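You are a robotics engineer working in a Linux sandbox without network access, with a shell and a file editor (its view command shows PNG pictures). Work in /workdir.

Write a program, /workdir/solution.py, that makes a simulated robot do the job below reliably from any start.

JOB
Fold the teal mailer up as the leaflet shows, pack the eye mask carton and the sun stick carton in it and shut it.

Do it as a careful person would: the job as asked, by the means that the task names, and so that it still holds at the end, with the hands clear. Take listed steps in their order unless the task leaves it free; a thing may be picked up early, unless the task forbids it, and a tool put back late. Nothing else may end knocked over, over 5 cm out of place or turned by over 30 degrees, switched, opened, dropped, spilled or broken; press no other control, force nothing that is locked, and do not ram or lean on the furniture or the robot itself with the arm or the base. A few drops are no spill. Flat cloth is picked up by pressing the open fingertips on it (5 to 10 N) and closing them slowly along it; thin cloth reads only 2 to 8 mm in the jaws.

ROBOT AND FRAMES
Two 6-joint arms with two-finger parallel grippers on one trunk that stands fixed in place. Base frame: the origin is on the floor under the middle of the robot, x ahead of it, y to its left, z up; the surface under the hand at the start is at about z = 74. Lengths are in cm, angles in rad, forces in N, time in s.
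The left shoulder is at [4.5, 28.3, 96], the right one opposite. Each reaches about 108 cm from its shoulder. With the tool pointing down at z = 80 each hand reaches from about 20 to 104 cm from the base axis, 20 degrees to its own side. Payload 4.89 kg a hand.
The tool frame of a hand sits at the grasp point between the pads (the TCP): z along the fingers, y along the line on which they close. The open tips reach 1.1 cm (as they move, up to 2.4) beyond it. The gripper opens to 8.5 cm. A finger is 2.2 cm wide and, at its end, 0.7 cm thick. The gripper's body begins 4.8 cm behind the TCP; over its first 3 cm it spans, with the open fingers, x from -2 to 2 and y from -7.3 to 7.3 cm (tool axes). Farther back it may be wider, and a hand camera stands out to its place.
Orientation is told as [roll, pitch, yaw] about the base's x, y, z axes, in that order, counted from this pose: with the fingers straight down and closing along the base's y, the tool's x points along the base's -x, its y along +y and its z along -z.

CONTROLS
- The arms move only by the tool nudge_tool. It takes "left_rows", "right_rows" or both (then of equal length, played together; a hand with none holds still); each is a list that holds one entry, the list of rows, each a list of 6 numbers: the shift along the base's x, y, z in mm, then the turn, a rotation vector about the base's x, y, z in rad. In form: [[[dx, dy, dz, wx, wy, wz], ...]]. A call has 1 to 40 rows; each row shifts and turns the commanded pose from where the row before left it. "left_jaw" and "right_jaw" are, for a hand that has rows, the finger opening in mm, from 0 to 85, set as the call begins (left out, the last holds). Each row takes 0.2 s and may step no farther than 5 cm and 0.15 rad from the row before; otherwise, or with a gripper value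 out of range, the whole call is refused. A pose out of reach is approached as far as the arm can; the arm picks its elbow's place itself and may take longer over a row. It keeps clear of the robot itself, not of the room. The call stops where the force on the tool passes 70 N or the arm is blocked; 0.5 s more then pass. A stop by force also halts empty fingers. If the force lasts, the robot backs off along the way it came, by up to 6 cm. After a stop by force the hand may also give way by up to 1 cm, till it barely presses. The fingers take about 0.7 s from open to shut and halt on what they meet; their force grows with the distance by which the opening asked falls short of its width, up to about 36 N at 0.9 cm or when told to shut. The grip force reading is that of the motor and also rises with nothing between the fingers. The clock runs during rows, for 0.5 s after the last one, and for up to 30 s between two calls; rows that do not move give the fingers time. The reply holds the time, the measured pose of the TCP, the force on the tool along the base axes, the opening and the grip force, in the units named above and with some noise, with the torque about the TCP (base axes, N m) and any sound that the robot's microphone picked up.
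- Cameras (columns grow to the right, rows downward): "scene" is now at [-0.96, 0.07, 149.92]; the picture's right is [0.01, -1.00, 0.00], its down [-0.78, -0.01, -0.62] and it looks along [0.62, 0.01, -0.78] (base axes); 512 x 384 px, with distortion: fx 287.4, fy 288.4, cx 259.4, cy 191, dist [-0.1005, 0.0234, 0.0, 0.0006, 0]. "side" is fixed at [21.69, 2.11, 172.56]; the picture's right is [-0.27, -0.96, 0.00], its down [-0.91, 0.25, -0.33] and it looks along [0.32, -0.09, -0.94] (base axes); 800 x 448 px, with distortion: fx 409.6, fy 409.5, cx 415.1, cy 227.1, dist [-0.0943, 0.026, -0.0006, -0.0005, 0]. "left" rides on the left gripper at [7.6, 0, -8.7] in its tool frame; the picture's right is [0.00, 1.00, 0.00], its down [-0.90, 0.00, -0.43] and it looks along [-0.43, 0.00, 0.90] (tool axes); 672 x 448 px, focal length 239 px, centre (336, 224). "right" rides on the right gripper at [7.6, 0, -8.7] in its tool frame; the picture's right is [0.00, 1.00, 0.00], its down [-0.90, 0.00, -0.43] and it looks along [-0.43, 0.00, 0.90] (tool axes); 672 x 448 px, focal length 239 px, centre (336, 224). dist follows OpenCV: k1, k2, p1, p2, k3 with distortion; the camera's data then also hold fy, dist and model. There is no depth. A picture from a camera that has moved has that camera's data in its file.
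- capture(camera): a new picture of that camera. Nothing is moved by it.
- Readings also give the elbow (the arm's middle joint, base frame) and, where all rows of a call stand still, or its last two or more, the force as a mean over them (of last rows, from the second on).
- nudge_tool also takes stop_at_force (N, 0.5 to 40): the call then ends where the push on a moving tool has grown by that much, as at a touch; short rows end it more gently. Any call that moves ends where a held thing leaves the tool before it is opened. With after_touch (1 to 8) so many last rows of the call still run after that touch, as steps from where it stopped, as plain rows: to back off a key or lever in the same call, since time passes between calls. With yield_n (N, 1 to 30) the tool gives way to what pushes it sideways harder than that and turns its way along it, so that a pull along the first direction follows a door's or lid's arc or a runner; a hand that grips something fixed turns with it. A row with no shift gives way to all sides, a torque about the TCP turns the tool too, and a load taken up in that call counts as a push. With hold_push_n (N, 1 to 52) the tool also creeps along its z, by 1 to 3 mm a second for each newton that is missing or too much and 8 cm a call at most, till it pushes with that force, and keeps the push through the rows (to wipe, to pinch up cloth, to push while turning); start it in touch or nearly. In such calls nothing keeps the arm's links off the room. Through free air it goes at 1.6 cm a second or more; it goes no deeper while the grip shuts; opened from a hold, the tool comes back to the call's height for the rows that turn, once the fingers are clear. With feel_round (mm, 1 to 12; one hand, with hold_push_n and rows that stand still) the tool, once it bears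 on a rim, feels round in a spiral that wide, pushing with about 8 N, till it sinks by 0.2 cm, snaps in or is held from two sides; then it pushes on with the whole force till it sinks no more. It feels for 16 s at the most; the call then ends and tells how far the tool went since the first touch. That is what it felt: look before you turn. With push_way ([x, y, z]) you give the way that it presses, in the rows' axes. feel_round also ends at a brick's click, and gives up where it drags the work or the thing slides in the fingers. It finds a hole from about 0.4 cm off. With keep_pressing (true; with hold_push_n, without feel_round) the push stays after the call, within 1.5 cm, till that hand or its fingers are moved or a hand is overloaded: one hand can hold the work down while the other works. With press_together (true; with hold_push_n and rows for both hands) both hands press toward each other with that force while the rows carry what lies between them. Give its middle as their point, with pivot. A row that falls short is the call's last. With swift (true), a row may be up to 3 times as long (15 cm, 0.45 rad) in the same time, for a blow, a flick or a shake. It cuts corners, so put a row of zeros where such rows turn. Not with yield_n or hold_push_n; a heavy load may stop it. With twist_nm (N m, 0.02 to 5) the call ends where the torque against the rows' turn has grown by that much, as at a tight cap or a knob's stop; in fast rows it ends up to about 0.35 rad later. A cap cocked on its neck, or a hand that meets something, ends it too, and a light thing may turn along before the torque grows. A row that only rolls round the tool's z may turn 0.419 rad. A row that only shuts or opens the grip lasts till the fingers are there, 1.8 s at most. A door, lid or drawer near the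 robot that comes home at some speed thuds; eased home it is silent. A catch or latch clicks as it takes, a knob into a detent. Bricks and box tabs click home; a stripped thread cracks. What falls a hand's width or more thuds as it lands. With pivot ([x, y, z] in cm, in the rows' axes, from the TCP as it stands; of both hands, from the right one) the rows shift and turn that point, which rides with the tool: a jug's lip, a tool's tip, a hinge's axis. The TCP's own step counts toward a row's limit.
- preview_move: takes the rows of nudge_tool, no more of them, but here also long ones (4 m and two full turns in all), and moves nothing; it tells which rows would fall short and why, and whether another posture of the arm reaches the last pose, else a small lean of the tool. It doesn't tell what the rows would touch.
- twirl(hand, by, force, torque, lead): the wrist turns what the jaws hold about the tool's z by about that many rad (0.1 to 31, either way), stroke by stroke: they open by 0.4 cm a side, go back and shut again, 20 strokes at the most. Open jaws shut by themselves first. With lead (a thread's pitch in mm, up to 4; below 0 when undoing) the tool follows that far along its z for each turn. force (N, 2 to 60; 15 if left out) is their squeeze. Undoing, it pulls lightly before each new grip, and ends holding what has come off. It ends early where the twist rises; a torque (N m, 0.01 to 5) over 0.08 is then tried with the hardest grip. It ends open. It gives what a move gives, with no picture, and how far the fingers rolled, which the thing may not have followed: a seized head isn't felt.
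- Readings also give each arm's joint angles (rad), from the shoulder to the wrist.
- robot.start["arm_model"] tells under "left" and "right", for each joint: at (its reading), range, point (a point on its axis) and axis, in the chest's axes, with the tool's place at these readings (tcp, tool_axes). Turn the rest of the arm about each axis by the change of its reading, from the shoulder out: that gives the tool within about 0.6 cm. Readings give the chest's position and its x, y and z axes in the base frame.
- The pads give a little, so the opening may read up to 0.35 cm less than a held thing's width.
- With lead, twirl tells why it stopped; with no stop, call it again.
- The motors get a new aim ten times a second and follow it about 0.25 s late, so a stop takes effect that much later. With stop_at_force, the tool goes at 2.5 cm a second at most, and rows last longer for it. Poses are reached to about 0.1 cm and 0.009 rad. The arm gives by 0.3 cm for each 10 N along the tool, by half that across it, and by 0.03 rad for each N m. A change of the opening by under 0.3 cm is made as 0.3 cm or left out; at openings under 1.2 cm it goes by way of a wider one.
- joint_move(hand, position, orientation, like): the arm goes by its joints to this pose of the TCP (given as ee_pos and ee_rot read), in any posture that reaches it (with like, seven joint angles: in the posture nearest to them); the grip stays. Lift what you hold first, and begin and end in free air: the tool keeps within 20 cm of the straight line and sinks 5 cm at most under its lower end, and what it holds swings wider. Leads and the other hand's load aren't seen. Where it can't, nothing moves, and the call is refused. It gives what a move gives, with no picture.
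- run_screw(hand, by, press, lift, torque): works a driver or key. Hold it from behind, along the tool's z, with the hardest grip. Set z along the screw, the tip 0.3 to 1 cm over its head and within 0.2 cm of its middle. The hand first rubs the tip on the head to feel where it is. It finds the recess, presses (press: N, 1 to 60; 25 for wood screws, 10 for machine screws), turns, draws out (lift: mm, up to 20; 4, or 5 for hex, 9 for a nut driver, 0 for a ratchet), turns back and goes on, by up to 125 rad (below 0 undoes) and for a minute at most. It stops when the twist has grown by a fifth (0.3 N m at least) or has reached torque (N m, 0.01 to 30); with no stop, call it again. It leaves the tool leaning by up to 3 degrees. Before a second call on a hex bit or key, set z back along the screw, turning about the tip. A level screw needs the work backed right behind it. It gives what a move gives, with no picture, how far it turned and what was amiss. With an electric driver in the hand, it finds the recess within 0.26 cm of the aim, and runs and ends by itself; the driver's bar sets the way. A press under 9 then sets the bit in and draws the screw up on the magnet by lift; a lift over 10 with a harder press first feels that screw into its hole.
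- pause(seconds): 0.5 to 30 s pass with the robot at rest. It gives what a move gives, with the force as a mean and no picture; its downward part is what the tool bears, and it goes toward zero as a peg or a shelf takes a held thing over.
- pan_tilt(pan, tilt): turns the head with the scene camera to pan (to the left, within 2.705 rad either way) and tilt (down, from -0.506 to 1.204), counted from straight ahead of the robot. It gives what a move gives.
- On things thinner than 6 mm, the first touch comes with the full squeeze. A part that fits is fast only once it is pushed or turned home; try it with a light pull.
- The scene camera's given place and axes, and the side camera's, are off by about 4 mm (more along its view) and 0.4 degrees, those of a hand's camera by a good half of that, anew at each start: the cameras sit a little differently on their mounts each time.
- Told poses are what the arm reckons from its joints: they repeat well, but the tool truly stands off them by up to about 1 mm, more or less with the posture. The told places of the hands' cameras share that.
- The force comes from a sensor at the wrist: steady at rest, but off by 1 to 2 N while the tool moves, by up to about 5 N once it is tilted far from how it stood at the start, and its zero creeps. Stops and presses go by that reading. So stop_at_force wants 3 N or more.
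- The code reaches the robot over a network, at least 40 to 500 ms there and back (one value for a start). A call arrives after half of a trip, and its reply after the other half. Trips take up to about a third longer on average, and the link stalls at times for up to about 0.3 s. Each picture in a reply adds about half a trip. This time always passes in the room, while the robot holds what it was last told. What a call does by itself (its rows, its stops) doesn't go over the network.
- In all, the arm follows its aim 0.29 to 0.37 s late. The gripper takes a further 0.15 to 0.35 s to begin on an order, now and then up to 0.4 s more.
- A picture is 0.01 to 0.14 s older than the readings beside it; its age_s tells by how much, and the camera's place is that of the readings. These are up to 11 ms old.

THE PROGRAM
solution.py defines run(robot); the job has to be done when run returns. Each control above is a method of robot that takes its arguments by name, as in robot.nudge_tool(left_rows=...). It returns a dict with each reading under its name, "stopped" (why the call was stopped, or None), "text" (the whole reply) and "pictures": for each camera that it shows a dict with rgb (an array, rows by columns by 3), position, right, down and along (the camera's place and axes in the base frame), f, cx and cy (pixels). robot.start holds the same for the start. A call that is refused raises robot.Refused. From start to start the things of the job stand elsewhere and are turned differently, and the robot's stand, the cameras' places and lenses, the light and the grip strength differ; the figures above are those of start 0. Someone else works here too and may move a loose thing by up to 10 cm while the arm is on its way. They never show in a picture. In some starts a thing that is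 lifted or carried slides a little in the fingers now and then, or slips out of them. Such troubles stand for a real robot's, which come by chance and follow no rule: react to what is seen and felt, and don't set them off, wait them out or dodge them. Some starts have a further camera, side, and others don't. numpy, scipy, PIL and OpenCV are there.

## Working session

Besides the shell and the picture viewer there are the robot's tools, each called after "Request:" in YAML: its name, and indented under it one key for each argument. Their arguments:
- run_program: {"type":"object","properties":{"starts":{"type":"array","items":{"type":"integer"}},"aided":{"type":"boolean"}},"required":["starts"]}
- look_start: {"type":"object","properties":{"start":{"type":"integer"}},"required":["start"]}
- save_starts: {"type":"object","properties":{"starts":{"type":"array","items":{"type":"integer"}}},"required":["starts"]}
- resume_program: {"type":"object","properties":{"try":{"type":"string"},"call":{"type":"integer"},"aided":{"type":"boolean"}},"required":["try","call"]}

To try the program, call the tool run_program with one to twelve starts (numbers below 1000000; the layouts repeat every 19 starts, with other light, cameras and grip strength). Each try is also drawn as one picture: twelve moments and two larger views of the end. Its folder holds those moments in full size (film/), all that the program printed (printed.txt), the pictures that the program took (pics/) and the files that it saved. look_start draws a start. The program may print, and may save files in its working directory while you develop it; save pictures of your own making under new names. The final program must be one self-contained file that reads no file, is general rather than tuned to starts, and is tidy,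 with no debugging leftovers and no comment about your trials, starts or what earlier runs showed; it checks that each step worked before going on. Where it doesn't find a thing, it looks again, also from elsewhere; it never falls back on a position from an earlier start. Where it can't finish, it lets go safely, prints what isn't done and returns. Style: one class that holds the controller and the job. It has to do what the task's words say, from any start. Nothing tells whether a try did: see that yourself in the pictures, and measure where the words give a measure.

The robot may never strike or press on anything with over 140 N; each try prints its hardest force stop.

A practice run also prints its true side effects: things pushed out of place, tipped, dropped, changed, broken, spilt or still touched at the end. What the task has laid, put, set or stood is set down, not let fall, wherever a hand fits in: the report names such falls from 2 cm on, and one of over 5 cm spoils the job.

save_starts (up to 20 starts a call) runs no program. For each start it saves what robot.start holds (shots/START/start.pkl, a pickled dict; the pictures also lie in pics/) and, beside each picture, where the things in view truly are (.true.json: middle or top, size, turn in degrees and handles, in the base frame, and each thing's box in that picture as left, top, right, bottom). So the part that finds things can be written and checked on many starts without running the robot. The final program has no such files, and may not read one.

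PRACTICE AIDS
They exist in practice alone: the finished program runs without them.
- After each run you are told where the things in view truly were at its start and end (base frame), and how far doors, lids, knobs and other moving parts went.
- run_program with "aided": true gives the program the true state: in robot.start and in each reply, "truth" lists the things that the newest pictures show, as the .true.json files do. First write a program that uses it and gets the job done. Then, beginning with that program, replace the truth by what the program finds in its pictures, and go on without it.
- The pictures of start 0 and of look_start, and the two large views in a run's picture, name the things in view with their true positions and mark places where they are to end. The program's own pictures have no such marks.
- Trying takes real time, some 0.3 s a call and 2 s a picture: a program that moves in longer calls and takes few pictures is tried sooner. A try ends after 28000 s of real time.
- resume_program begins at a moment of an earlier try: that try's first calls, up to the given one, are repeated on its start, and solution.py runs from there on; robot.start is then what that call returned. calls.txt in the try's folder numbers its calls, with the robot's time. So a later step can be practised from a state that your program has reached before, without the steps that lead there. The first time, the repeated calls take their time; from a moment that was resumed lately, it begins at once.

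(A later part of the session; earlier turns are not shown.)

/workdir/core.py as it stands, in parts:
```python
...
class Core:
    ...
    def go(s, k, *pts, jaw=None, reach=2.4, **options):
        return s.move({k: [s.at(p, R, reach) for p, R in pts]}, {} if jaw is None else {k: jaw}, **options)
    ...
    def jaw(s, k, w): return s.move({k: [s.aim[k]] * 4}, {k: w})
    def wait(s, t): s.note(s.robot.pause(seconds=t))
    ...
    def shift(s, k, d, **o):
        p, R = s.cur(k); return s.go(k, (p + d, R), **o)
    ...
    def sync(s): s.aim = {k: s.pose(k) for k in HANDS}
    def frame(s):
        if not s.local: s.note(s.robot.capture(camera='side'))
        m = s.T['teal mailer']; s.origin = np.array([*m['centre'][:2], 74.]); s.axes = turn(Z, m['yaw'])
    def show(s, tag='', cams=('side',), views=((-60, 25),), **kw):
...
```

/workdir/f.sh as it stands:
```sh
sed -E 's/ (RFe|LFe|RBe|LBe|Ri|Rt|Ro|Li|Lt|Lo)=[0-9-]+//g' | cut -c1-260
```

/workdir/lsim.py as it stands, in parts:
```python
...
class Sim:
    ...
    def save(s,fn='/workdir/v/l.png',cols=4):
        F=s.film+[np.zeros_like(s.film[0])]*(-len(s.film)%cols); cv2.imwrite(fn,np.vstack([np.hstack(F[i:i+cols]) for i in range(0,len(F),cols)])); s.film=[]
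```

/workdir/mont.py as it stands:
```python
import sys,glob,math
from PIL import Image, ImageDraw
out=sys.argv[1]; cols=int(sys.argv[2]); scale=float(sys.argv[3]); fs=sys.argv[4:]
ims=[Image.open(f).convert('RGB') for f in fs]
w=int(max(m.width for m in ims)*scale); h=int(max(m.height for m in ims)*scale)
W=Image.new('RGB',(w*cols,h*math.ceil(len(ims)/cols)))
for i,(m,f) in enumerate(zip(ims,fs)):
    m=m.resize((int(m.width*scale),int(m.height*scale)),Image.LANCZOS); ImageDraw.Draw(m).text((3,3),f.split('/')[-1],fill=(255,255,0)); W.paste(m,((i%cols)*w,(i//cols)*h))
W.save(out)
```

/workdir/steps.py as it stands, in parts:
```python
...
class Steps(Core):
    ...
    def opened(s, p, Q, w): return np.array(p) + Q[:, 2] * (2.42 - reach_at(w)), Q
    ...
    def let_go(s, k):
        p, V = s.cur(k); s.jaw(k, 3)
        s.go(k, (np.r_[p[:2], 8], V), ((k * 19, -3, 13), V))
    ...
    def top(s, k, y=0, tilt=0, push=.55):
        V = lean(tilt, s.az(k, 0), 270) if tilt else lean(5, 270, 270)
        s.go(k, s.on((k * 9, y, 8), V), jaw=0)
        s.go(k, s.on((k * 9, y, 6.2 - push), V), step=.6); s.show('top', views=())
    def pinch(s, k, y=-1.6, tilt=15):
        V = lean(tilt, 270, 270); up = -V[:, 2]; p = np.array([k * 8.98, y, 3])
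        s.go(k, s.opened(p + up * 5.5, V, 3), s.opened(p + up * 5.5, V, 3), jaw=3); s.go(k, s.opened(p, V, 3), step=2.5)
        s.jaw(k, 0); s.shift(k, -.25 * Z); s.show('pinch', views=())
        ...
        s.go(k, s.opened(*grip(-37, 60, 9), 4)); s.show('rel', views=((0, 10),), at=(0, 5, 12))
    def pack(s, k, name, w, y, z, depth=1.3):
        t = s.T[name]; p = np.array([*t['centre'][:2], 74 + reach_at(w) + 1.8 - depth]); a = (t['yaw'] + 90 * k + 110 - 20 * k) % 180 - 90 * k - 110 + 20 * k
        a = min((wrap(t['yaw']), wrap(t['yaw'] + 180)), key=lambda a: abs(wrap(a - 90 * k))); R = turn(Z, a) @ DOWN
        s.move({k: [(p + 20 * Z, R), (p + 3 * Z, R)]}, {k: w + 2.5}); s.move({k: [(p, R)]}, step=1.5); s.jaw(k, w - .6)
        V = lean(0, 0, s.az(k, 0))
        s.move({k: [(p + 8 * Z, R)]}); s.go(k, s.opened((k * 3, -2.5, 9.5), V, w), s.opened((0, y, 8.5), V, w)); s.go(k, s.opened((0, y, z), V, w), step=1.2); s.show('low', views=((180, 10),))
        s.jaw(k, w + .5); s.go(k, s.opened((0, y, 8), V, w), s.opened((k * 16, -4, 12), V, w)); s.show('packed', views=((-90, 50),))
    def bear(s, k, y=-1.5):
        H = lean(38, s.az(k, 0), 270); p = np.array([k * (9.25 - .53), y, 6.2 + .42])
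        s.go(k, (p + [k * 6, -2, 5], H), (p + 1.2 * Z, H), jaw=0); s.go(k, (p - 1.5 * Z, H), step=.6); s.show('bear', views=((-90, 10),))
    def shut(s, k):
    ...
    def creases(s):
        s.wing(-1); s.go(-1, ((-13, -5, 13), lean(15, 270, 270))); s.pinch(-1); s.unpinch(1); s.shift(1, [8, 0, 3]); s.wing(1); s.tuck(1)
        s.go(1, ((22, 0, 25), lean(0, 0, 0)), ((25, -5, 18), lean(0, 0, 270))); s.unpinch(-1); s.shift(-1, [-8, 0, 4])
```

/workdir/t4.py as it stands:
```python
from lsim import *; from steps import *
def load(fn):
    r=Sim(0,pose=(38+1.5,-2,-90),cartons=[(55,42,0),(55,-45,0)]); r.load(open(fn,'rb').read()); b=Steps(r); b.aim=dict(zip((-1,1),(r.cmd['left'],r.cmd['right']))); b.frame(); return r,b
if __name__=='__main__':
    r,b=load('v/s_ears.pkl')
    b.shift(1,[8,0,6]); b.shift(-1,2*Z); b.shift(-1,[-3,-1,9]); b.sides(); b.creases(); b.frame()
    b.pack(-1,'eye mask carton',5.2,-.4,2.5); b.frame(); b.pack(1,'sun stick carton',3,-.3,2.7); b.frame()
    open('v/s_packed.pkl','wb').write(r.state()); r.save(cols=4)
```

View /workdir/v/l.png

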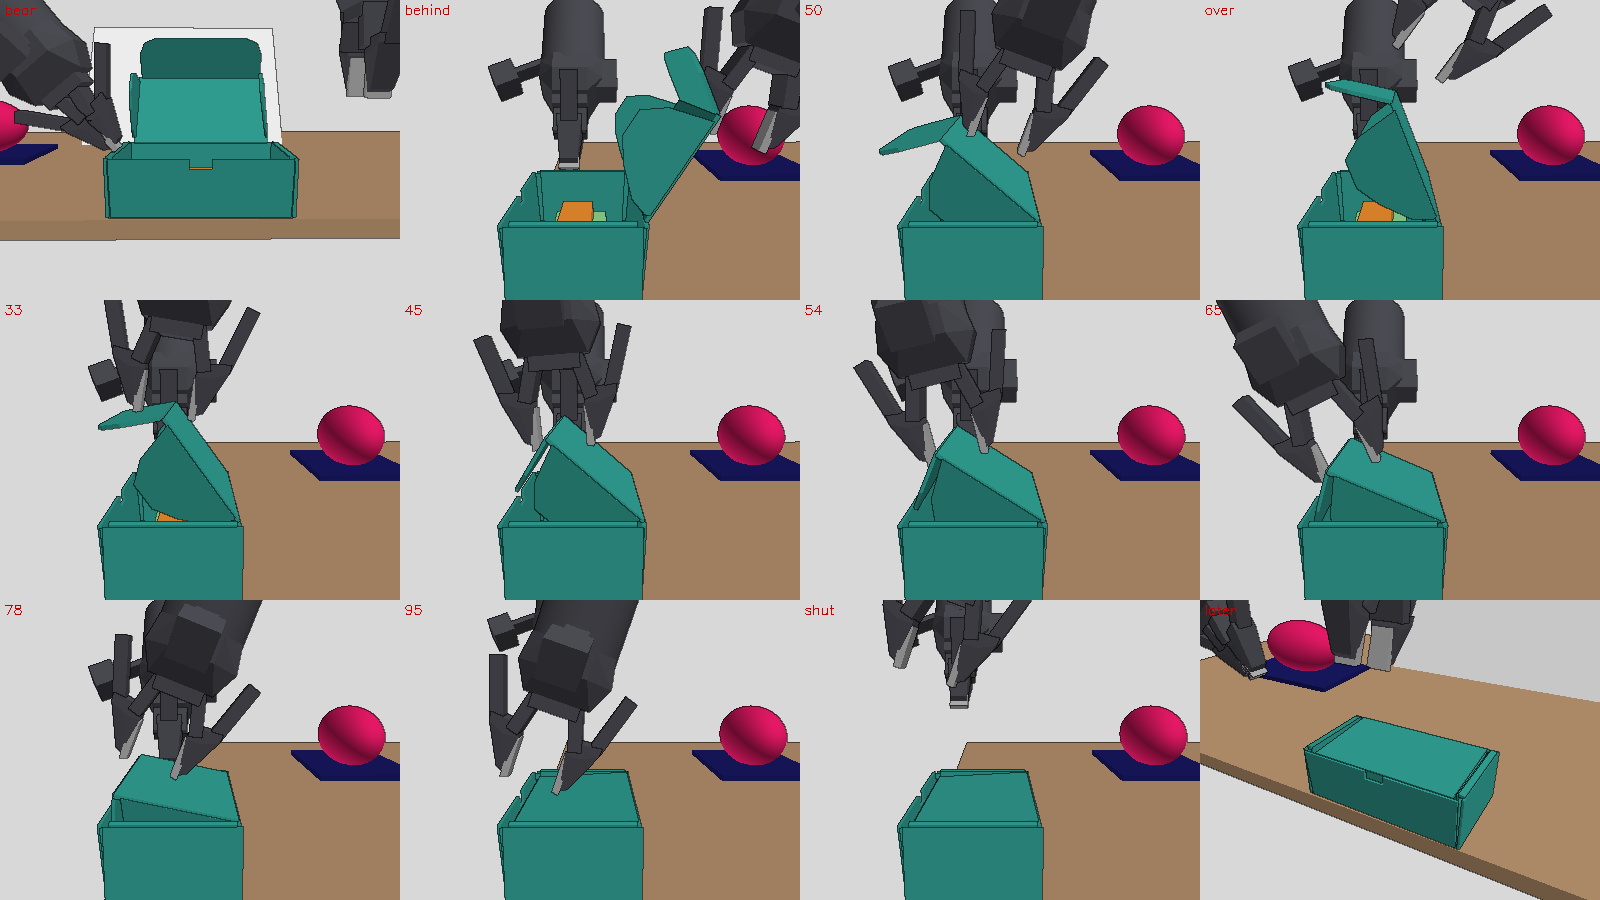

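```bash
cd /workdir; python - <<'E'
s=open('steps.py').read()
s=s.replace("def pack(s, k, name, w, y, z, depth=1.3):","def pack(s, k, name, w, y, z, depth=1.0):")
s=s.replace("s.go(k, s.opened((k * 3, -2.5, 9.5), V, w), s.opened((0, y, 8.5), V, w));","s.go(k, s.opened((k * 20, -6, 10), V, w), s.opened((0, -5, 9.5), V, w), s.opened((0, y, 8.5), V, w));")
s=s.replace("s.jaw(k, w + .5); s.go(k, s.opened((0, y, 8), V, w), s.opened((k * 16, -4, 12), V, w));","s.jaw(k, w + .3); s.go(k, s.opened((0, y, 7), V, w), s.opened((0, -5, 9), V, w), s.opened((k * 16, -6, 12), V, w));")
open('steps.py','w').write(s)
E
cat > e1.py <<'E'
from steps import *
def exp(b):
    b.let_go(1); b.wait(.5); b.sync(); b.show('free',views=()); b.top(-1); b.shift(-1,2*Z); b.shift(-1,[-8,-2,6]); b.top(1); b.shift(1,2*Z); b.frame()
    b.pinch(1); b.creases(); b.show('creased'); b.frame()
    b.pack(-1,'eye mask carton',5.2,-.3,2.2); b.frame()
    b.bear(-1); b.shut(1)
E
cat > t7.py <<'E'
from t4 import *; from e1 import exp
r,b=load('v/s_box.pkl'); exp(b); r.save(cols=6)
E
python t7.py 2>&1 | sh f.sh | tail -22
```

```text
## w140 t246 (44.4 -2.0 74.3) -90.1/1 F=86 Rw=122 Lw=103 lid=-5 B=85 | Rw~r.bpad:3.2 Lw~l.box:2.7 Lo~l.apad:15.2 Li~l.bpad:24.5 | 
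## w165 t247 (44.3 -2.0 74.2) -90.6/0 F=86 Rw=165 Lw=103 lid=2 B=87 | Rw~r.bpad:5.7 Lo~l.apad:14.0 Li~l.bpad:22.3 lid~r.alink:3.7 lid~r.apad:2.9 | 
1.34
## rel t256 (44.2 -2.1 74.2) -90.6/1 F=85 Rw=103 Lw=103 B=85 | lid~r.apad:2.3 Rw~r.bpad:1.8 Lo~l.apad:14.7 Li~l.bpad:23.9 | 
## tuck t265 (44.1 -2.1 74.2) -90.6/1 F=85 tuck=2 Rw=103 Lw=102 lid=2 B=86 | Lo~l.apad:13.7 Li~l.bpad:25.2 r.bpad~tuck:14.8 r.apad~tuck:9.1 Lw~l.box:1.3 | 
## bent t267 (44.1 -2.1 74.3) -90.5/2 F=85 tuck=106 Rw=103 Lw=102 lid=-61 B=85 | r.apad~tuck:15.3 r.bpad~tuck:32.8 Lo~l.apad:14.4 Li~l.bpad:18.8 | 
## rel t271 (44.0 -2.1 74.3) -90.6/2 F=85 tuck=58 Rw=103 Lw=102 lid=-29 B=85 | r.apad~tuck:13.1 r.bpad~tuck:29.4 Lo~l.apad:13.0 Li~l.bpad:26.2 | 
## creased t279 (43.7 -2.0 74.2) -90.6/0 F=85 tuck=57 Rw=102 Lw=102 lid=-28 B=85 | Lo~l.apad:13.6 Li~l.bpad:25.8 | 
## low t291 (43.5 -2.0 74.2) -90.6/0 F=85 tuck=57 Rw=102 Lw=102 lid=-29 B=85 | eye mask carton~l.apad:9.3 eye mask carton~l.bpad:9.3 F~l.bknuck:1.3 l.aknuck~lid:3.1 | 
## packed t294 (43.5 -2.0 74.2) -90.6/0 F=85 tuck=56 Rw=102 Lw=102 lid=-29 B=85 | F~l.bknuck:2.1 l.aknuck~lid:4.0 eye mask carton~l.apad:3.9 eye mask carton~l.bpad:3.9 | 
## bear t299 (43.5 -2.0 74.2) -90.6/0 F=85 tuck=56 Rw=102 Lw=101 lid=-29 B=85 | Lt~l.apad:10.0 Lt~l.bpad:7.7 | 
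## behind t304 (43.5 -2.0 74.2) -90.6/0 F=86 tuck=56 Rw=102 Lw=101 lid=-29 B=86 | Lt~l.apad:9.3 Lt~l.bpad:7.7 | 
## 50 t306 (43.4 -2.0 74.2) -90.6/0 F=86 tuck=56 Rw=102 Lw=101 lid=48 B=91 | Lt~l.apad:9.3 Lt~l.bpad:7.7 r.aknuck~tuck:0.3 lid~r.aknuck:1.0 lid~r.apad:2.0 | 
## over t309 (43.4 -2.0 74.2) -90.6/0 F=86 tuck=56 Rw=102 Lw=101 lid=19 B=91 | lid~r.apad:1.0 Lt~l.apad:9.2 Lt~l.bpad:7.6 | 
## 33 t311 (43.4 -2.0 74.2) -90.6/0 F=86 tuck=65 Rw=101 Lw=101 lid=34 B=91 | Lt~l.apad:9.2 Lt~l.bpad:7.6 r.apad~tuck:0.7 | 
## 45 t313 (43.5 -2.0 74.2) -90.6/0 F=86 tuck=100 Rw=101 Lw=101 lid=52 B=87 | r.apad~tuck:2.1 Lt~l.apad:9.1 Lt~l.bpad:7.6 | 
## 54 t314 (43.5 -2.0 74.2) -90.5/0 F=86 tuck=100 Rw=101 Lw=101 lid=61 B=86 | r.apad~tuck:2.0 Lt~l.apad:9.2 Lt~l.bpad:7.6 | 
## 65 t315 (43.5 -2.0 74.2) -90.5/0 F=86 tuck=98 Rw=101 Lw=101 lid=70 B=86 | r.apad~tuck:2.7 Lt~l.apad:9.2 Lt~l.bpad:7.7 lid~r.bpad:0.5 | 
## 78 t317 (43.5 -2.0 74.2) -90.5/0 F=85 tuck=98 Rw=101 Lw=101 lid=77 B=91 | lid~r.bpad:4.2 r.apad~tuck:2.7 Lt~l.apad:9.3 Lt~l.bpad:7.8 | 
## 95 t321 (42.8 -2.0 74.2) -90.2/0 F=85 tuck=87 Rw=101 Lw=101 lid=92 B=91 | lid~r.bpad:9.3 Lt~l.apad:6.7 Lt~l.bpad:5.3 | 
## shut t331 (42.8 -2.0 74.2) -90.2/0 F=85 tuck=87 Rw=101 Lw=101 lid=92 B=91 | lid~r.bpad:9.2 | 
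## later t336 (42.8 -2.0 74.2) -90.2/0 F=85 tuck=87 Rw=101 Lw=101 lid=92 B=91 |  | 
```

```bash
cd /workdir; ls runs | tail -5; tail -12 runs/023_start14/calls.txt | cut -c1-200
```

```text
020_start14
021_start14
022_start14
023_start14
024_start14
145 279.2 s capture
146 280.4 s nudge_tool
147 280.7 s capture
148 281.9 s nudge_tool
149 282.1 s capture
150 283.4 s nudge_tool
151 283.6 s capture
152 284.9 s nudge_tool
153 285.1 s capture
154 285.5 s capture
155 285.9 s capture
156 286.3 s capture
```

Request:
resume_program:
  try: "023_start14"
  call: 139
  aided: true

```text
start 14: the program ran to its end; ended at 479 s after 108 calls; force stops 0; side effects: gift stick on the floor; picture: runs/025_start14/film.png
truly, at the start (base frame, cm): teal mailer middle [59.4, 0.8, 74.1], turned -94.0 degrees; eye mask carton middle [55.9, 38.1, 74.9], turned 100.0 degrees; teal mailer inside top [59.8, 0.7, 74.3], turned -94.0 degrees; sun stick carton middle [51.2, -26.7, 74.9], turned -87.0 degrees; pink rugby ball middle [77.5, 42.0, 79.6], turned 93.0 degrees; teal mailer right inner wall middle [57.9, -18.0, 74.1], turned to -0.0 degrees (shut 90.0, open 0.0); teal mailer right wall top middle [58.2, -14.8, 74.1], turned to -0.0 degrees (shut 90.0, open 0.0); teal mailer right outer wall middle [58.4, -11.5, 74.1], turned to -0.0 degrees (shut 90.0, open 0.0); teal mailer right back ear middle [66.2, -10.9, 74.1], turned to 0.0 degrees (shut 90.0, open 0.0); teal mailer left inner wall middle [60.8, 19.5, 74.1], turned to -0.0 degrees (shut 90.0, open 0.0); teal mailer right front ear middle [50.8, -9.7, 74.1], turned to -0.0 degrees (shut 90.0, open 0.0); teal mailer right lid wing middle [74.1, -10.7, 74.1], turned to 0.0 degrees (shut 90.0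, open 0.0); teal mailer left wall top middle [60.5, 16.3, 74.1], turned to -0.0 degrees (shut 90.0, open 0.0); teal mailer left back ear middle [67.9, 11.3, 74.1], turned to 0.0 degrees (shut 90.0, open 0.0); teal mailer left outer wall middle [60.3, 13.0, 74.1], turned to -0.0 degrees (shut 90.0, open 0.0); teal mailer left lid wing middle [75.6, 9.9, 74.1], turned to 0.0 degrees (shut 90.0, open 0.0)
truly, at the end (base frame, cm): teal mailer middle [47.9, -0.2, 74.1], turned -89.0 degrees; eye mask carton middle [47.6, -0.3, 75.2], turned 92.0 degrees; sun stick carton middle [23.9, -45.5, 0.9], turned 66.0 degrees; teal mailer left wall top middle [47.8, 8.8, 80.0], turned to 94.8 degrees (shut 90.0, open 0.0); teal mailer lid middle [47.9, -0.2, 79.8], turned to 91.5 degrees (shut 90.0, open 0.0); teal mailer left outer wall middle [47.8, 9.1, 77.1], turned to 89.6 degrees (shut 90.0, open 0.0); teal mailer left front ear middle [45.0, 8.8, 77.0], turned to 89.4 degrees (shut 90.0, open 0.0); teal mailer left inner wall middle [47.8, 8.4, 77.1], turned to 84.5 degrees (shut 90.0, open 0.0); teal mailer front wall middle [43.0, -0.3, 77.1], turned to 89.1 degrees (shut 90.0, open 0.0); teal mailer tuck flap middle [43.3, -0.3, 77.0], turned to 88.0 degrees (shut 90.0, open 0.0); teal mailer right wall top middle [48.0, -9.2, 80.1], turned to 86.9 degrees (shut 90.0, open 0.0); teal mailer back wall middle [52.8, -0.2, 77.1], turned to 91.3 degrees (shut 90.0, open 0.0); teal mailer right lid wing middle [48.1, -8.1, 77.7], turned to 97.5 degrees (shut 90.0, open 0.0); teal mailer right inner wall middle [48.0, -8.9, 77.2], turned to 92.4 degrees (shut 90.0, open 0.0); teal mailer right outer wall middle [48.0, -9.6, 77.1], turned to 89.5 degrees (shut 90.0, open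 0.0); teal mailer right back ear middle [50.7, -9.2, 76.9], turned to 89.4 degrees (shut 90.0, open 0.0)
truly, parts that move: teal mailer right inner wall turns from 90 (shut) to 0 (open) degrees: -0 at the start, -0 to 98.5 on the way, 92.4 at the end; teal mailer right wall top turns from 90 (shut) to 0 (open) degrees: -0 at the start, -0 to 88.2 on the way, 86.9 at the end; teal mailer right outer wall turns from 90 (shut) to 0 (open) degrees: -0 at the start, -0 to 90.4 on the way, 89.5 at the end; teal mailer right back ear turns from 90 (shut) to 0 (open) degrees: 0 at the start, 0 to 89.8 on the way, 89.4 at the end; teal mailer left inner wall turns from 90 (shut) to 0 (open) degrees: -0 at the start, -0 to 100.6 on the way, 84.5 at the end; teal mailer right front ear turns from 90 (shut) to 0 (open) degrees: -0 at the start, -0 to 89.8 on the way, 89.4 at the end; teal mailer right lid wing turns from 90 (shut) to 0 (open) degrees: 0 at the start, 0 to 164.4 on the way, 97.5 at the end; teal mailer left wall top turns from 90 (shut) to 0 (open) degrees: -0 at the start, -0 to 95.4 on the way, 94.8 at the end
93 LFe=89 RBe=89 LBe=89 Lw=98 | F [3. 2. 6.] [-2.  2.  8.]
## rel t387 [50.6, -0.1, 74.2] -89.0 0 F=90 B=89 lid=-32 tuck=54 Rt=87 Ri=92 Lo=90 Lt=88 Li=93 LFe=89 LBe=89 Lw=98 | F [2. 1. 5.] [-1.  0.  2.]
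## creased t398 [50.6, -0.1, 74.1] -89.0 0 F=90 B=89 lid=-32 tuck=54 Rt=87 Lo=90 Lt=87 Li=92 LFe=89 LBe=89 Rw=98 Lw=98 | F [2. 1. 0.] [-0. -0. -0.]
## low t413 [50.6, -0.1, 74.1] -89.0 0 F=90 B=89 lid=-32 Ro=90 Rt=87 Ri=92 Lo=90 Lt=87 Li=92 RFe=89 LFe=89 RBe=89 | F [ 1.  0. -0.] [ 0. -1. -0.]
## packed t418 [50.8, -0.1, 74.1] -89.0 0 F=89 B=89 lid=-32 tuck=54 Rt=87 Lo=90 Lt=87 Li=92 LFe=89 LBe=89 Rw=98 Lw=98 | F [ 1. -0.  0.] [-0. -0. -0.]
## bear t426 [50.8, -0.1, 74.1] -89.0 0 F=89 B=89 lid=-32 tuck=54 Rt=87 Ri=92 Lo=90 Lt=95 Li=85 LFe=90 LBe=90 Lw=98 | F [ 1. -3. 29.] [-0. -0. -1.]
## behind t431 [50.8, -0.1, 74.1] -89.0 0 F=89 B=89 lid=-32 tuck=54 Lo=90 Lt=95 Li=84 LFe=89 RBe=89 LBe=89 Rw=98 Lw=98 | F [ 0. -2. 29.] [ 1. -1. -2.]
## 50 t434 [50.8, -0.1, 74.1] -89.0 0 F=89 B=91 lid=46 tuck=53 Rt=87 Ri=92 Lo=90 Lt=95 Li=84 LFe=89 RBe=89 LBe=89 | F [ 1. -1. 28.] [1. 1. 0.]
## over t438 [50.8, -0.1, 74.1] -89.0 0 F=89 B=91 lid=13 tuck=53 Rt=87 Ri=92 Lo=90 Lt=95 Li=84 LFe=89 LBe=89 Lw=98 | F [ 1. -1. 28.] [ 2. -1. -3.]
## 33 t441 [50.8, -0.1, 74.1] -89.0 0 F=89 B=91 lid=32 tuck=68 Rt=87 Ri=92 Lo=90 Lt=95 Li=84 RFe=89 LFe=89 LBe=89 | F [ 1. -1. 28.] [ 0. -1.  0.]
## 45 t444 [50.8, -0.1, 74.1] -89.0 0 F=90 B=91 lid=43 tuck=103 Rt=87 Ri=92 Lo=90 Lt=95 Li=84 RFe=89 LFe=89 LBe=89 | F [ 1.  0. 27.] [-0. -2.  3.]
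## 54 t446 [50.9, -0.1, 74.1] -89.0 0 F=90 B=91 lid=50 tuck=105 Rt=87 Ri=92 Lo=90 Lt=95 Li=84 RFe=89 LFe=89 LBe=89 | F [ 1.  0. 27.] [-1. -2.  4.]
## 65 t448 [50.9, -0.1, 74.1] -89.0 0 F=90 B=91 lid=60 tuck=107 Rt=87 Ri=92 Lo=90 Lt=95 Li=84 RFe=89 LFe=89 LBe=89 | F [ 1.  1. 27.] [-1.  2.  4.]
STOP stopped in row 4 (right hand): the held thing left the tool; the commanded pose is now the
## 78 t454 [50.8, -0.1, 74.1] -89.0 0 F=88 B=91 lid=70 tuck=103 Rt=87 Ri=92 Lo=90 Lt=95 Li=84 RFe=89 LFe=89 LBe=89 | F [ 0. -2. 35.] [2. 7. 8.]
## 95 t459 [47.9, -0.2, 74.1] -89.0 0 F=89 B=91 lid=92 tuck=88 Ro=90 Rt=87 Ri=92 Lo=90 Lt=95 Li=84 RFe=89 LFe=89 LBe=89 | F [2. 2. 1.] [1. 2. 6.]
## shut t472 [47.9, -0.2, 74.1] -89.0 0 F=89 B=91 lid=92 tuck=88 Rt=87 Ri=92 Lo=90 Lt=95 Li=84 RFe=89 LFe=89 LBe=89 | F [1. 2. 1.] [ 1. -0. -2.]
## later t478 [47.9, -0.2, 74.1] -89.0 0 F=89 B=91 lid=92 tuck=88 Rt=87 Ri=92 Lo=90 Lt=95 Li=84 RFe=89 LFe=89 LBe=89 | F [1. 2. 1.] [ 1. -1. -2.]
```

```bash
cd /workdir; grep -E '^(##|SOUND|STOP|SHORT|[0-9])' runs/025_start14/printed.txt | sh f.sh | cut -c1-200 | head -50
```

```text
## free t278 [50.6, 0.2, 74.1] -89.0 0 | F [1. 0. 0.] [-1.  0.  0.]
SOUND ['heard: click']
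## top t283 [50.6, 0.2, 74.1] -89.0 0 F=89 B=89 | F [ 1. -2. 11.] [-0.  0.  0.]
## top t290 [50.6, 0.2, 74.1] -89.0 0 F=89 B=89 | F [1. 0. 0.] [ 0. -2. 13.]
## pinch t298 [50.6, 0.1, 74.1] -89.0 0 F=89 B=89 | F [1. 0. 0.] [ 0. -1.  6.]
## w60 t308 [50.5, 0.2, 74.3] -88.0 1 F=89 Lw=50 | F [-2.  4. -0.] [ 2. -1.  6.]
## w140 t311 [50.6, 0.1, 74.2] -89.0 1 Lw=142 | F [-0.  3.  1.] [ 1. -0.  5.]
## w165 t313 [50.6, 0.2, 74.2] -89.0 0 Lw=165 | F [1. 3. 1.] [-0.  0.  6.]
1.31
## rel t324 [50.6, 0.2, 74.1] -89.0 0 F=90 B=90 Lw=98 | F [1. 2. 1.] [1. 0. 6.]
## pinch t335 [50.6, 0.1, 74.1] -89.0 0 Lw=98 | F [-3. -0.  6.] [ 2. -0.  6.]
## w60 t351 [50.5, -0.1, 74.4] -90.0 1 F=90 Rw=48 | F [-1. -0.  6.] [3. 2. 1.]
## w140 t354 [50.6, -0.1, 74.3] -89.0 1 Rw=141 Lw=98 | F [0. 0. 6.] [ 2. -1.  2.]
## w165 t356 [50.6, -0.1, 74.2] -89.0 0 Rw=164 Lw=98 | F [1. 1. 6.] [2. 1. 2.]
1.31
## rel t367 [50.6, -0.1, 74.2] -89.0 0 F=90 B=90 Rw=98 Lw=98 | F [1. 1. 6.] [0. 0. 2.]
## tuck t378 [50.6, -0.1, 74.2] -89.0 0 F=90 B=90 Rw=98 Lw=98 | F [2. 1. 6.] [0. 0. 1.]
## bent t381 [50.6, -0.1, 74.1] -89.0 0 F=90 B=87 lid=-65 tuck=105 Lw=98 | F [3. 2. 6.] [-2.  2.  8.]
## rel t387 [50.6, -0.1, 74.2] -89.0 0 F=90 B=89 lid=-32 tuck=54 Lw=98 | F [2. 1. 5.] [-1.  0.  2.]
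## creased t398 [50.6, -0.1, 74.1] -89.0 0 F=90 B=89 lid=-32 tuck=54 Rw=98 Lw=98 | F [2. 1. 0.] [-0. -0. -0.]
## low t413 [50.6, -0.1, 74.1] -89.0 0 F=90 B=89 lid=-32 | F [ 1.  0. -0.] [ 0. -1. -0.]
## packed t418 [50.8, -0.1, 74.1] -89.0 0 F=89 B=89 lid=-32 tuck=54 Rw=98 Lw=98 | F [ 1. -0.  0.] [-0. -0. -0.]
## bear t426 [50.8, -0.1, 74.1] -89.0 0 F=89 B=89 lid=-32 tuck=54 Lw=98 | F [ 1. -3. 29.] [-0. -0. -1.]
## behind t431 [50.8, -0.1, 74.1] -89.0 0 F=89 B=89 lid=-32 tuck=54 Rw=98 Lw=98 | F [ 0. -2. 29.] [ 1. -1. -2.]
## 50 t434 [50.8, -0.1, 74.1] -89.0 0 F=89 B=91 lid=46 tuck=53 | F [ 1. -1. 28.] [1. 1. 0.]
## over t438 [50.8, -0.1, 74.1] -89.0 0 F=89 B=91 lid=13 tuck=53 Lw=98 | F [ 1. -1. 28.] [ 2. -1. -3.]
## 33 t441 [50.8, -0.1, 74.1] -89.0 0 F=89 B=91 lid=32 tuck=68 | F [ 1. -1. 28.] [ 0. -1.  0.]
## 45 t444 [50.8, -0.1, 74.1] -89.0 0 F=90 B=91 lid=43 tuck=103 | F [ 1.  0. 27.] [-0. -2.  3.]
## 54 t446 [50.9, -0.1, 74.1] -89.0 0 F=90 B=91 lid=50 tuck=105 | F [ 1.  0. 27.] [-1. -2.  4.]
## 65 t448 [50.9, -0.1, 74.1] -89.0 0 F=90 B=91 lid=60 tuck=107 | F [ 1.  1. 27.] [-1.  2.  4.]
STOP stopped in row 4 (right hand): the held thing left the tool; the commanded pose is now the
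## 78 t454 [50.8, -0.1, 74.1] -89.0 0 F=88 B=91 lid=70 tuck=103 | F [ 0. -2. 35.] [2. 7. 8.]
## 95 t459 [47.9, -0.2, 74.1] -89.0 0 F=89 B=91 lid=92 tuck=88 | F [2. 2. 1.] [1. 2. 6.]
## shut t472 [47.9, -0.2, 74.1] -89.0 0 F=89 B=91 lid=92 tuck=88 | F [1. 2. 1.] [ 1. -0. -2.]
## later t478 [47.9, -0.2, 74.1] -89.0 0 F=89 B=91 lid=92 tuck=88 | F [1. 2. 1.] [ 1. -1. -2.]
```

View /workdir/runs/025_start14/film.png

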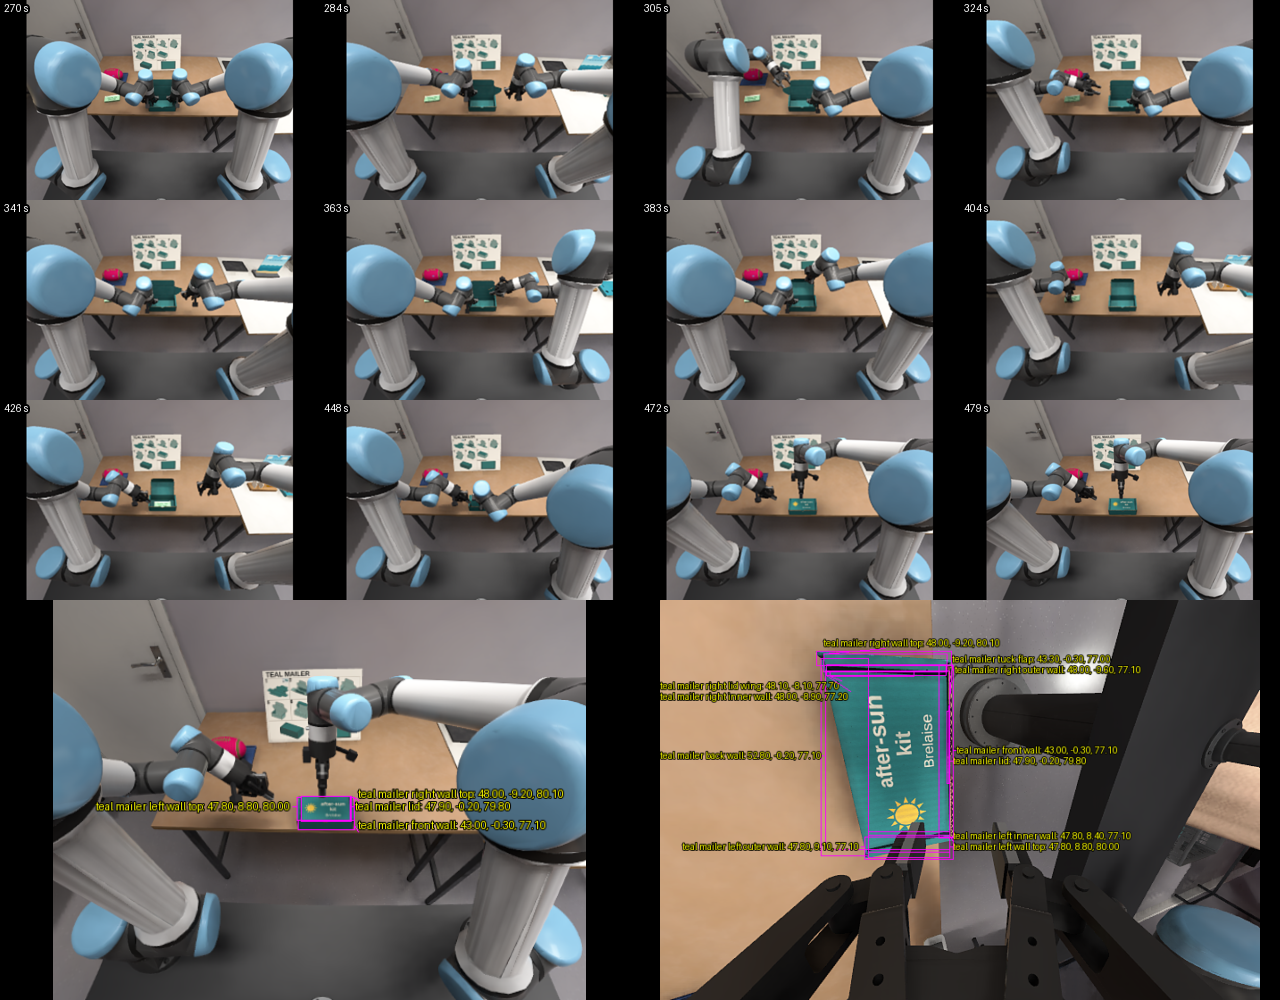

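```bash
cd /workdir
cat tab2.py; python tab2.py; ls shots/3/pics; python - <<'E'
import json
d=json.load(open('/workdir/shots/3/pics/000_scene.true.json')); print(d.keys()); print([ (t['name']) for t in d['things']]); print(d['things'][0])
import pickle
for i in range(19):
    st=pickle.load(open(f'/workdir/shots/{i}/start.pkl','rb')); print(i, st['left_ee_pos'],st['right_ee_pos'],st['chest position'],st['head pan, tilt'], list(st['pictures']), [round(x,1) for x in st['pictures']['scene']['position']])
print(st.keys()); print({k:v for k,v in st['pictures']['scene'].items() if k!='rgb'}); print({k:v for k,v in st['pictures']['left'].items() if k!='rgb'})
E
```

```text
import json,glob,numpy as np,pickle
E={0:38,1:48,2:43,3:38,4:48,5:53,6:48,7:48,8:43,9:58,10:43,11:38,12:53,13:38,14:43,15:53,16:53,17:53,18:48}
for s in range(19):
    T={}
    for fn in glob.glob(f'shots/{s}/pics/*.true.json'):
        for t in json.load(open(fn))['things']: T[t['name']]=t
    e=E[s]
    g=lambda n:'(%5.1f %5.1f %4.0f)'%(T[n]['centre'][0]-e,T[n]['centre'][1],T[n].get('yaw',0)) if n in T else '   -  '
    print('%2d e%d'%(s,e),'M',g('teal mailer'),'eye',g('eye mask carton'),'sun',g('sun stick carton'),'ball',g('pink rugby ball'))
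print(T.keys())
 0 e38 M ( 30.3   2.4  125) eye ( 10.5  26.8 -162) sun ( 14.5 -31.4 -165) ball ( 34.5  37.0   93)
 1 e48 M ( 23.2   5.0 -137) eye ( 11.2  28.2  -80) sun ( 29.7 -28.8   35) ball    -  
 2 e43 M ( 15.1  -1.4  -44) eye ( 11.2  27.3  145) sun ( 19.9 -26.7 -152) ball ( 34.5  37.0   93)
 3 e38 M ( 15.3 -21.0  -67) eye ( 13.3  33.3   -8) sun (  7.8 -44.2  111) ball ( 34.5  32.0   93)
 4 e48 M ( 17.5   7.4 -172) eye ( 12.9  43.0  121) sun ( 12.9 -28.6   55) ball ( 34.5  42.0   93)
 5 e53 M ( 22.2   5.3 -147) eye ( 11.3  45.2 -180) sun ( 10.7 -21.7  166) ball    -  
 6 e48 M ( 15.1  -7.5  -54) eye ( 16.4  24.6 -125) sun ( 13.1 -32.4  -82) ball ( 34.5  37.0   93)
 7 e48 M ( 21.6  -5.8 -110) eye ( 20.9  29.2   60) sun (  9.0 -31.0  -38) ball ( 34.5  37.0   93)
 8 e43 M ( 20.5  -6.2  164) eye (  9.2  21.9 -156) sun ( 32.3 -36.8  -71) ball ( 34.5  37.0   93)
 9 e58 M ( 14.7  -9.8 -108) eye ( 15.1  42.1   43) sun ( 23.5 -34.3   25) ball    -  
10 e43 M ( 18.4   7.7 -122) eye ( 12.8  42.4  -90) sun ( 18.1 -20.5  124) ball ( 34.5  42.0   93)
11 e38 M ( 18.4 -11.7  -60) eye ( 13.0  23.1  -39) sun ( 10.5 -44.9   70) ball ( 34.5  27.0   93)
12 e53 M ( 18.8  -4.5  169) eye ( 10.0  34.2  137) sun ( 28.1 -37.5  -47) ball ( 34.5  37.0   93)
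13 e38 M ( 13.2 -19.4  -92) eye ( 11.0  17.3  -15) sun ( 19.0 -57.5  -48) ball    -  
14 e43 M ( 16.4   0.8  -94) eye ( 12.9  38.1  100) sun (  8.2 -26.7  -87) ball ( 34.5  42.0   93)
15 e53 M ( 16.0 -10.8  -95) eye ( 16.5  27.0 -154) sun ( 22.8 -37.8   -8) ball ( 34.5  27.0   93)
16 e53 M ( 19.7 -27.8  -26) eye ( 18.6  14.6   73) sun ( 11.9 -45.6   39) ball    -  
17 e53 M ( 16.3  -3.1 -104) eye ( 18.0  24.7 -160) sun ( 20.3 -31.8  -47) ball    -  
18 e48 M ( 14.7  -9.4 -131) eye ( 13.3  14.1  -65) sun ( 16.2 -38.2  -22) ball    -  
dict_keys(['teal mailer', 'eye mask carton', 'teal mailer inside', 'sun stick carton', 'teal mailer left front ear', 'teal mailer right inner wall', 'teal mailer right wall top', 'teal mailer left outer wall', 'teal mailer left wall top', 'teal mailer front wall', 'teal mailer right back ear', 'teal mailer left inner wall', 'teal mailer right lid wing', 'teal mailer right outer wall', 'teal mailer left back ear', 'teal mailer right front ear'])
000_left.json
000_left.png
000_left.true.json
000_right.json
000_right.png
000_right.true.json
000_scene.json
000_scene.png
000_scene.true.json
000_side.json
000_side.png
000_side.true.json
dict_keys(['time_s', 'things'])
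['teal mailer', 'eye mask carton', 'teal mailer inside', 'sun stick carton', 'teal mailer left inner wall', 'teal mailer left lid wing', 'teal mailer left back ear', 'teal mailer left wall top', 'teal mailer right front ear', 'teal mailer right inner wall', 'teal mailer left outer wall', 'teal mailer right wall top', 'teal mailer right outer wall', 'pink rugby ball', 'teal mailer left front ear', 'teal mailer lid']
{'name': 'teal mailer', 'centre': [53.3, -21.0, 74.1], 'size': [18.6, 9.8, 0.3], 'yaw': -67.0, 'tilt': 0, 'foot_top_z': [74.0, 74.3], 'box': [282, 175, 332, 208]}
0 [58.71, 22.75, 99.3] [60.57, -23.49, 100.54] [0.0, 0.0, 96.01] [0.009, 0.897] ['scene', 'right', 'left', 'side'] [np.float64(-1.0), np.float64(0.1), np.float64(149.9)]
1 [50.98, 23.3, 107.3] [69.53, -20.9, 100.49] [-0.0, 0.0, 96.0] [0.07, 0.822] ['scene', 'right', 'left', 'side'] [np.float64(-0.6), np.float64(0.6), np.float64(150.5)]
2 [65.85, 24.87, 107.5] [49.55, -26.21, 107.27] [0.01, 0.01, 96.0] [0.012, 0.901] ['scene', 'right', 'left', 'side'] [np.float64(-1.0), np.float64(0.1), np.float64(149.9)]
3 [55.45, 7.96, 102.34] [49.33, -47.93, 104.32] [-0.01, 0.0, 96.01] [-0.028, 0.941] ['scene', 'right', 'left', 'side'] [np.float64(-1.2), np.float64(-0.2), np.float64(149.6)]
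4 [62.09, 32.63, 106.86] [65.14, -25.58, 99.1] [-0.0, 0.01, 95.99] [0.124, 0.876] ['scene', 'right', 'left', 'side'] [np.float64(-0.9), np.float64(1.0), np.float64(150.1)]
5 [51.99, 34.35, 105.58] [58.42, -11.75, 98.72] [0.02, 0.01, 96.0] [0.075, 0.824] ['scene', 'right', 'left', 'side'] [np.float64(-0.6), np.float64(0.6), np.float64(150.5)]
6 [60.87, 24.16, 101.43] [68.07, -32.22, 107.41] [-0.01, -0.01, 95.98] [-0.103, 0.873] ['scene', 'right', 'left', 'side'] [np.float64(-0.9), np.float64(-0.8), np.float64(150.1)]
7 [60.45, 23.74, 102.09] [54.79, -25.03, 98.43] [0.0, -0.0, 96.01] [-0.178, 0.675] ['scene', 'right', 'left', 'side'] [np.float64(-0.1), np.float64(-1.5), np.float64(151.8)]
8 [60.63, 22.1, 102.89] [65.71, -38.45, 108.14] [0.01, -0.01, 96.01] [-0.005, 0.892] ['scene', 'right', 'left', 'side'] [np.float64(-0.8), np.float64(-0.0), np.float64(149.8)]
9 [64.4, 16.79, 107.02] [64.11, -27.81, 105.82] [-0.0, 0.01, 95.98] [0.047, 0.752] ['scene', 'right', 'left', 'side'] [np.float64(-0.2), np.float64(0.4), np.float64(151.1)]
10 [53.16, 33.46, 105.88] [53.83, -15.66, 102.7] [-0.0, 0.0, 95.99] [0.195, 0.894] ['scene', 'right', 'left', 'side'] [np.float64(-1.1), np.float64(1.5), np.float64(150.0)]
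11 [55.12, 10.28, 105.28] [60.12, -37.47, 103.56] [0.0, -0.01, 96.0] [-0.099, 0.948] ['scene', 'right', 'left', 'side'] [np.float64(-1.3), np.float64(-0.7), np.float64(149.6)]
12 [70.97, 25.69, 98.32] [55.94, -23.64, 101.19] [-0.02, -0.02, 96.0] [0.155, 0.599] ['scene', 'right', 'left', 'side'] [np.float64(0.2), np.float64(1.4), np.float64(152.4)]
13 [59.84, -3.13, 100.89] [46.53, -43.28, 97.82] [0.0, 0.01, 96.01] [-0.339, 0.951] ['scene', 'right', 'left', 'side'] [np.float64(-1.7), np.float64(-2.4), np.float64(149.5)]
14 [70.4, 35.33, 102.97] [59.65, -23.34, 104.42] [0.01, -0.0, 96.0] [0.005, 0.922] ['scene', 'right', 'left', 'side'] [np.float64(-1.1), np.float64(0.0), np.float64(149.7)]
15 [61.42, 11.95, 102.91] [63.29, -43.96, 103.89] [0.0, -0.01, 95.99] [-0.038, 0.611] ['scene', 'right', 'left', 'side'] [np.float64(0.3), np.float64(-0.4), np.float64(152.3)]
16 [55.89, 3.87, 108.3] [58.88, -43.33, 103.55] [0.01, 0.0, 96.0] [-0.244, 0.813] ['scene', 'right', 'left', 'side'] [np.float64(-0.8), np.float64(-2.0), np.float64(150.6)]
17 [54.13, 14.43, 101.36] [70.58, -39.07, 104.61] [-0.0, -0.03, 96.0] [-0.072, 0.815] ['scene', 'right', 'left', 'side'] [np.float64(-0.6), np.float64(-0.6), np.float64(150.6)]
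18 [61.25, 9.17, 105.62] [50.97, -39.62, 102.68] [0.01, 0.0, 96.0] [-0.108, 0.885] ['scene', 'right', 'left', 'side'] [np.float64(-0.9), np.float64(-0.8), np.float64(150.0)]
dict_keys(['stopped', 'text', 'clock', 'left_ee_pos', 'left_ee_rot', 'left_force', 'left_wrist_torque', 'left_width', 'left_grip_force', 'left_joint angles', 'left_elbow', 'right_ee_pos', 'right_ee_rot', 'right_force', 'right_wrist_torque', 'right_width', 'right_grip_force', 'right_joint angles', 'right_elbow', 'chest position', 'chest axes', 'head pan, tilt', 'pictures', 'arm_model'])
{'position': array([ -0.93,  -0.83, 150.02]), 'right': array([-0.108 , -0.9941,  0.    ]), 'down': array([-0.7692,  0.0836, -0.6335]), 'along': array([ 0.6298, -0.0684, -0.7738]), 'f': 229.5, 'cx': 259.4, 'cy': 191.0, 'fy': 230.4, 'dist': array([-0.1005,  0.0234,  0.    ,  0.0006,  0.    ]), 'model': 'radial', 'age_s': 0.052}
{'position': array([ 53.67,   9.22, 114.31]), 'right': array([-2.0e-04,  1.0e+00, -1.6e-03]), 'down': array([9.025e-01, 8.000e-04, 4.306e-01]), 'along': array([ 0.4306, -0.0014, -0.9025]), 'f': 238.7, 'cx': 336.0, 'cy': 224.0, 'age_s': 0.049}
```

```bash
cd /workdir; python mont.py v/m.png 4 0.62 $(for i in 0 1 3 5 8 9 13 16; do echo shots/$i/pics/000_left.png shots/$i/pics/000_right.png; done)
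```

```text
(no output)
```

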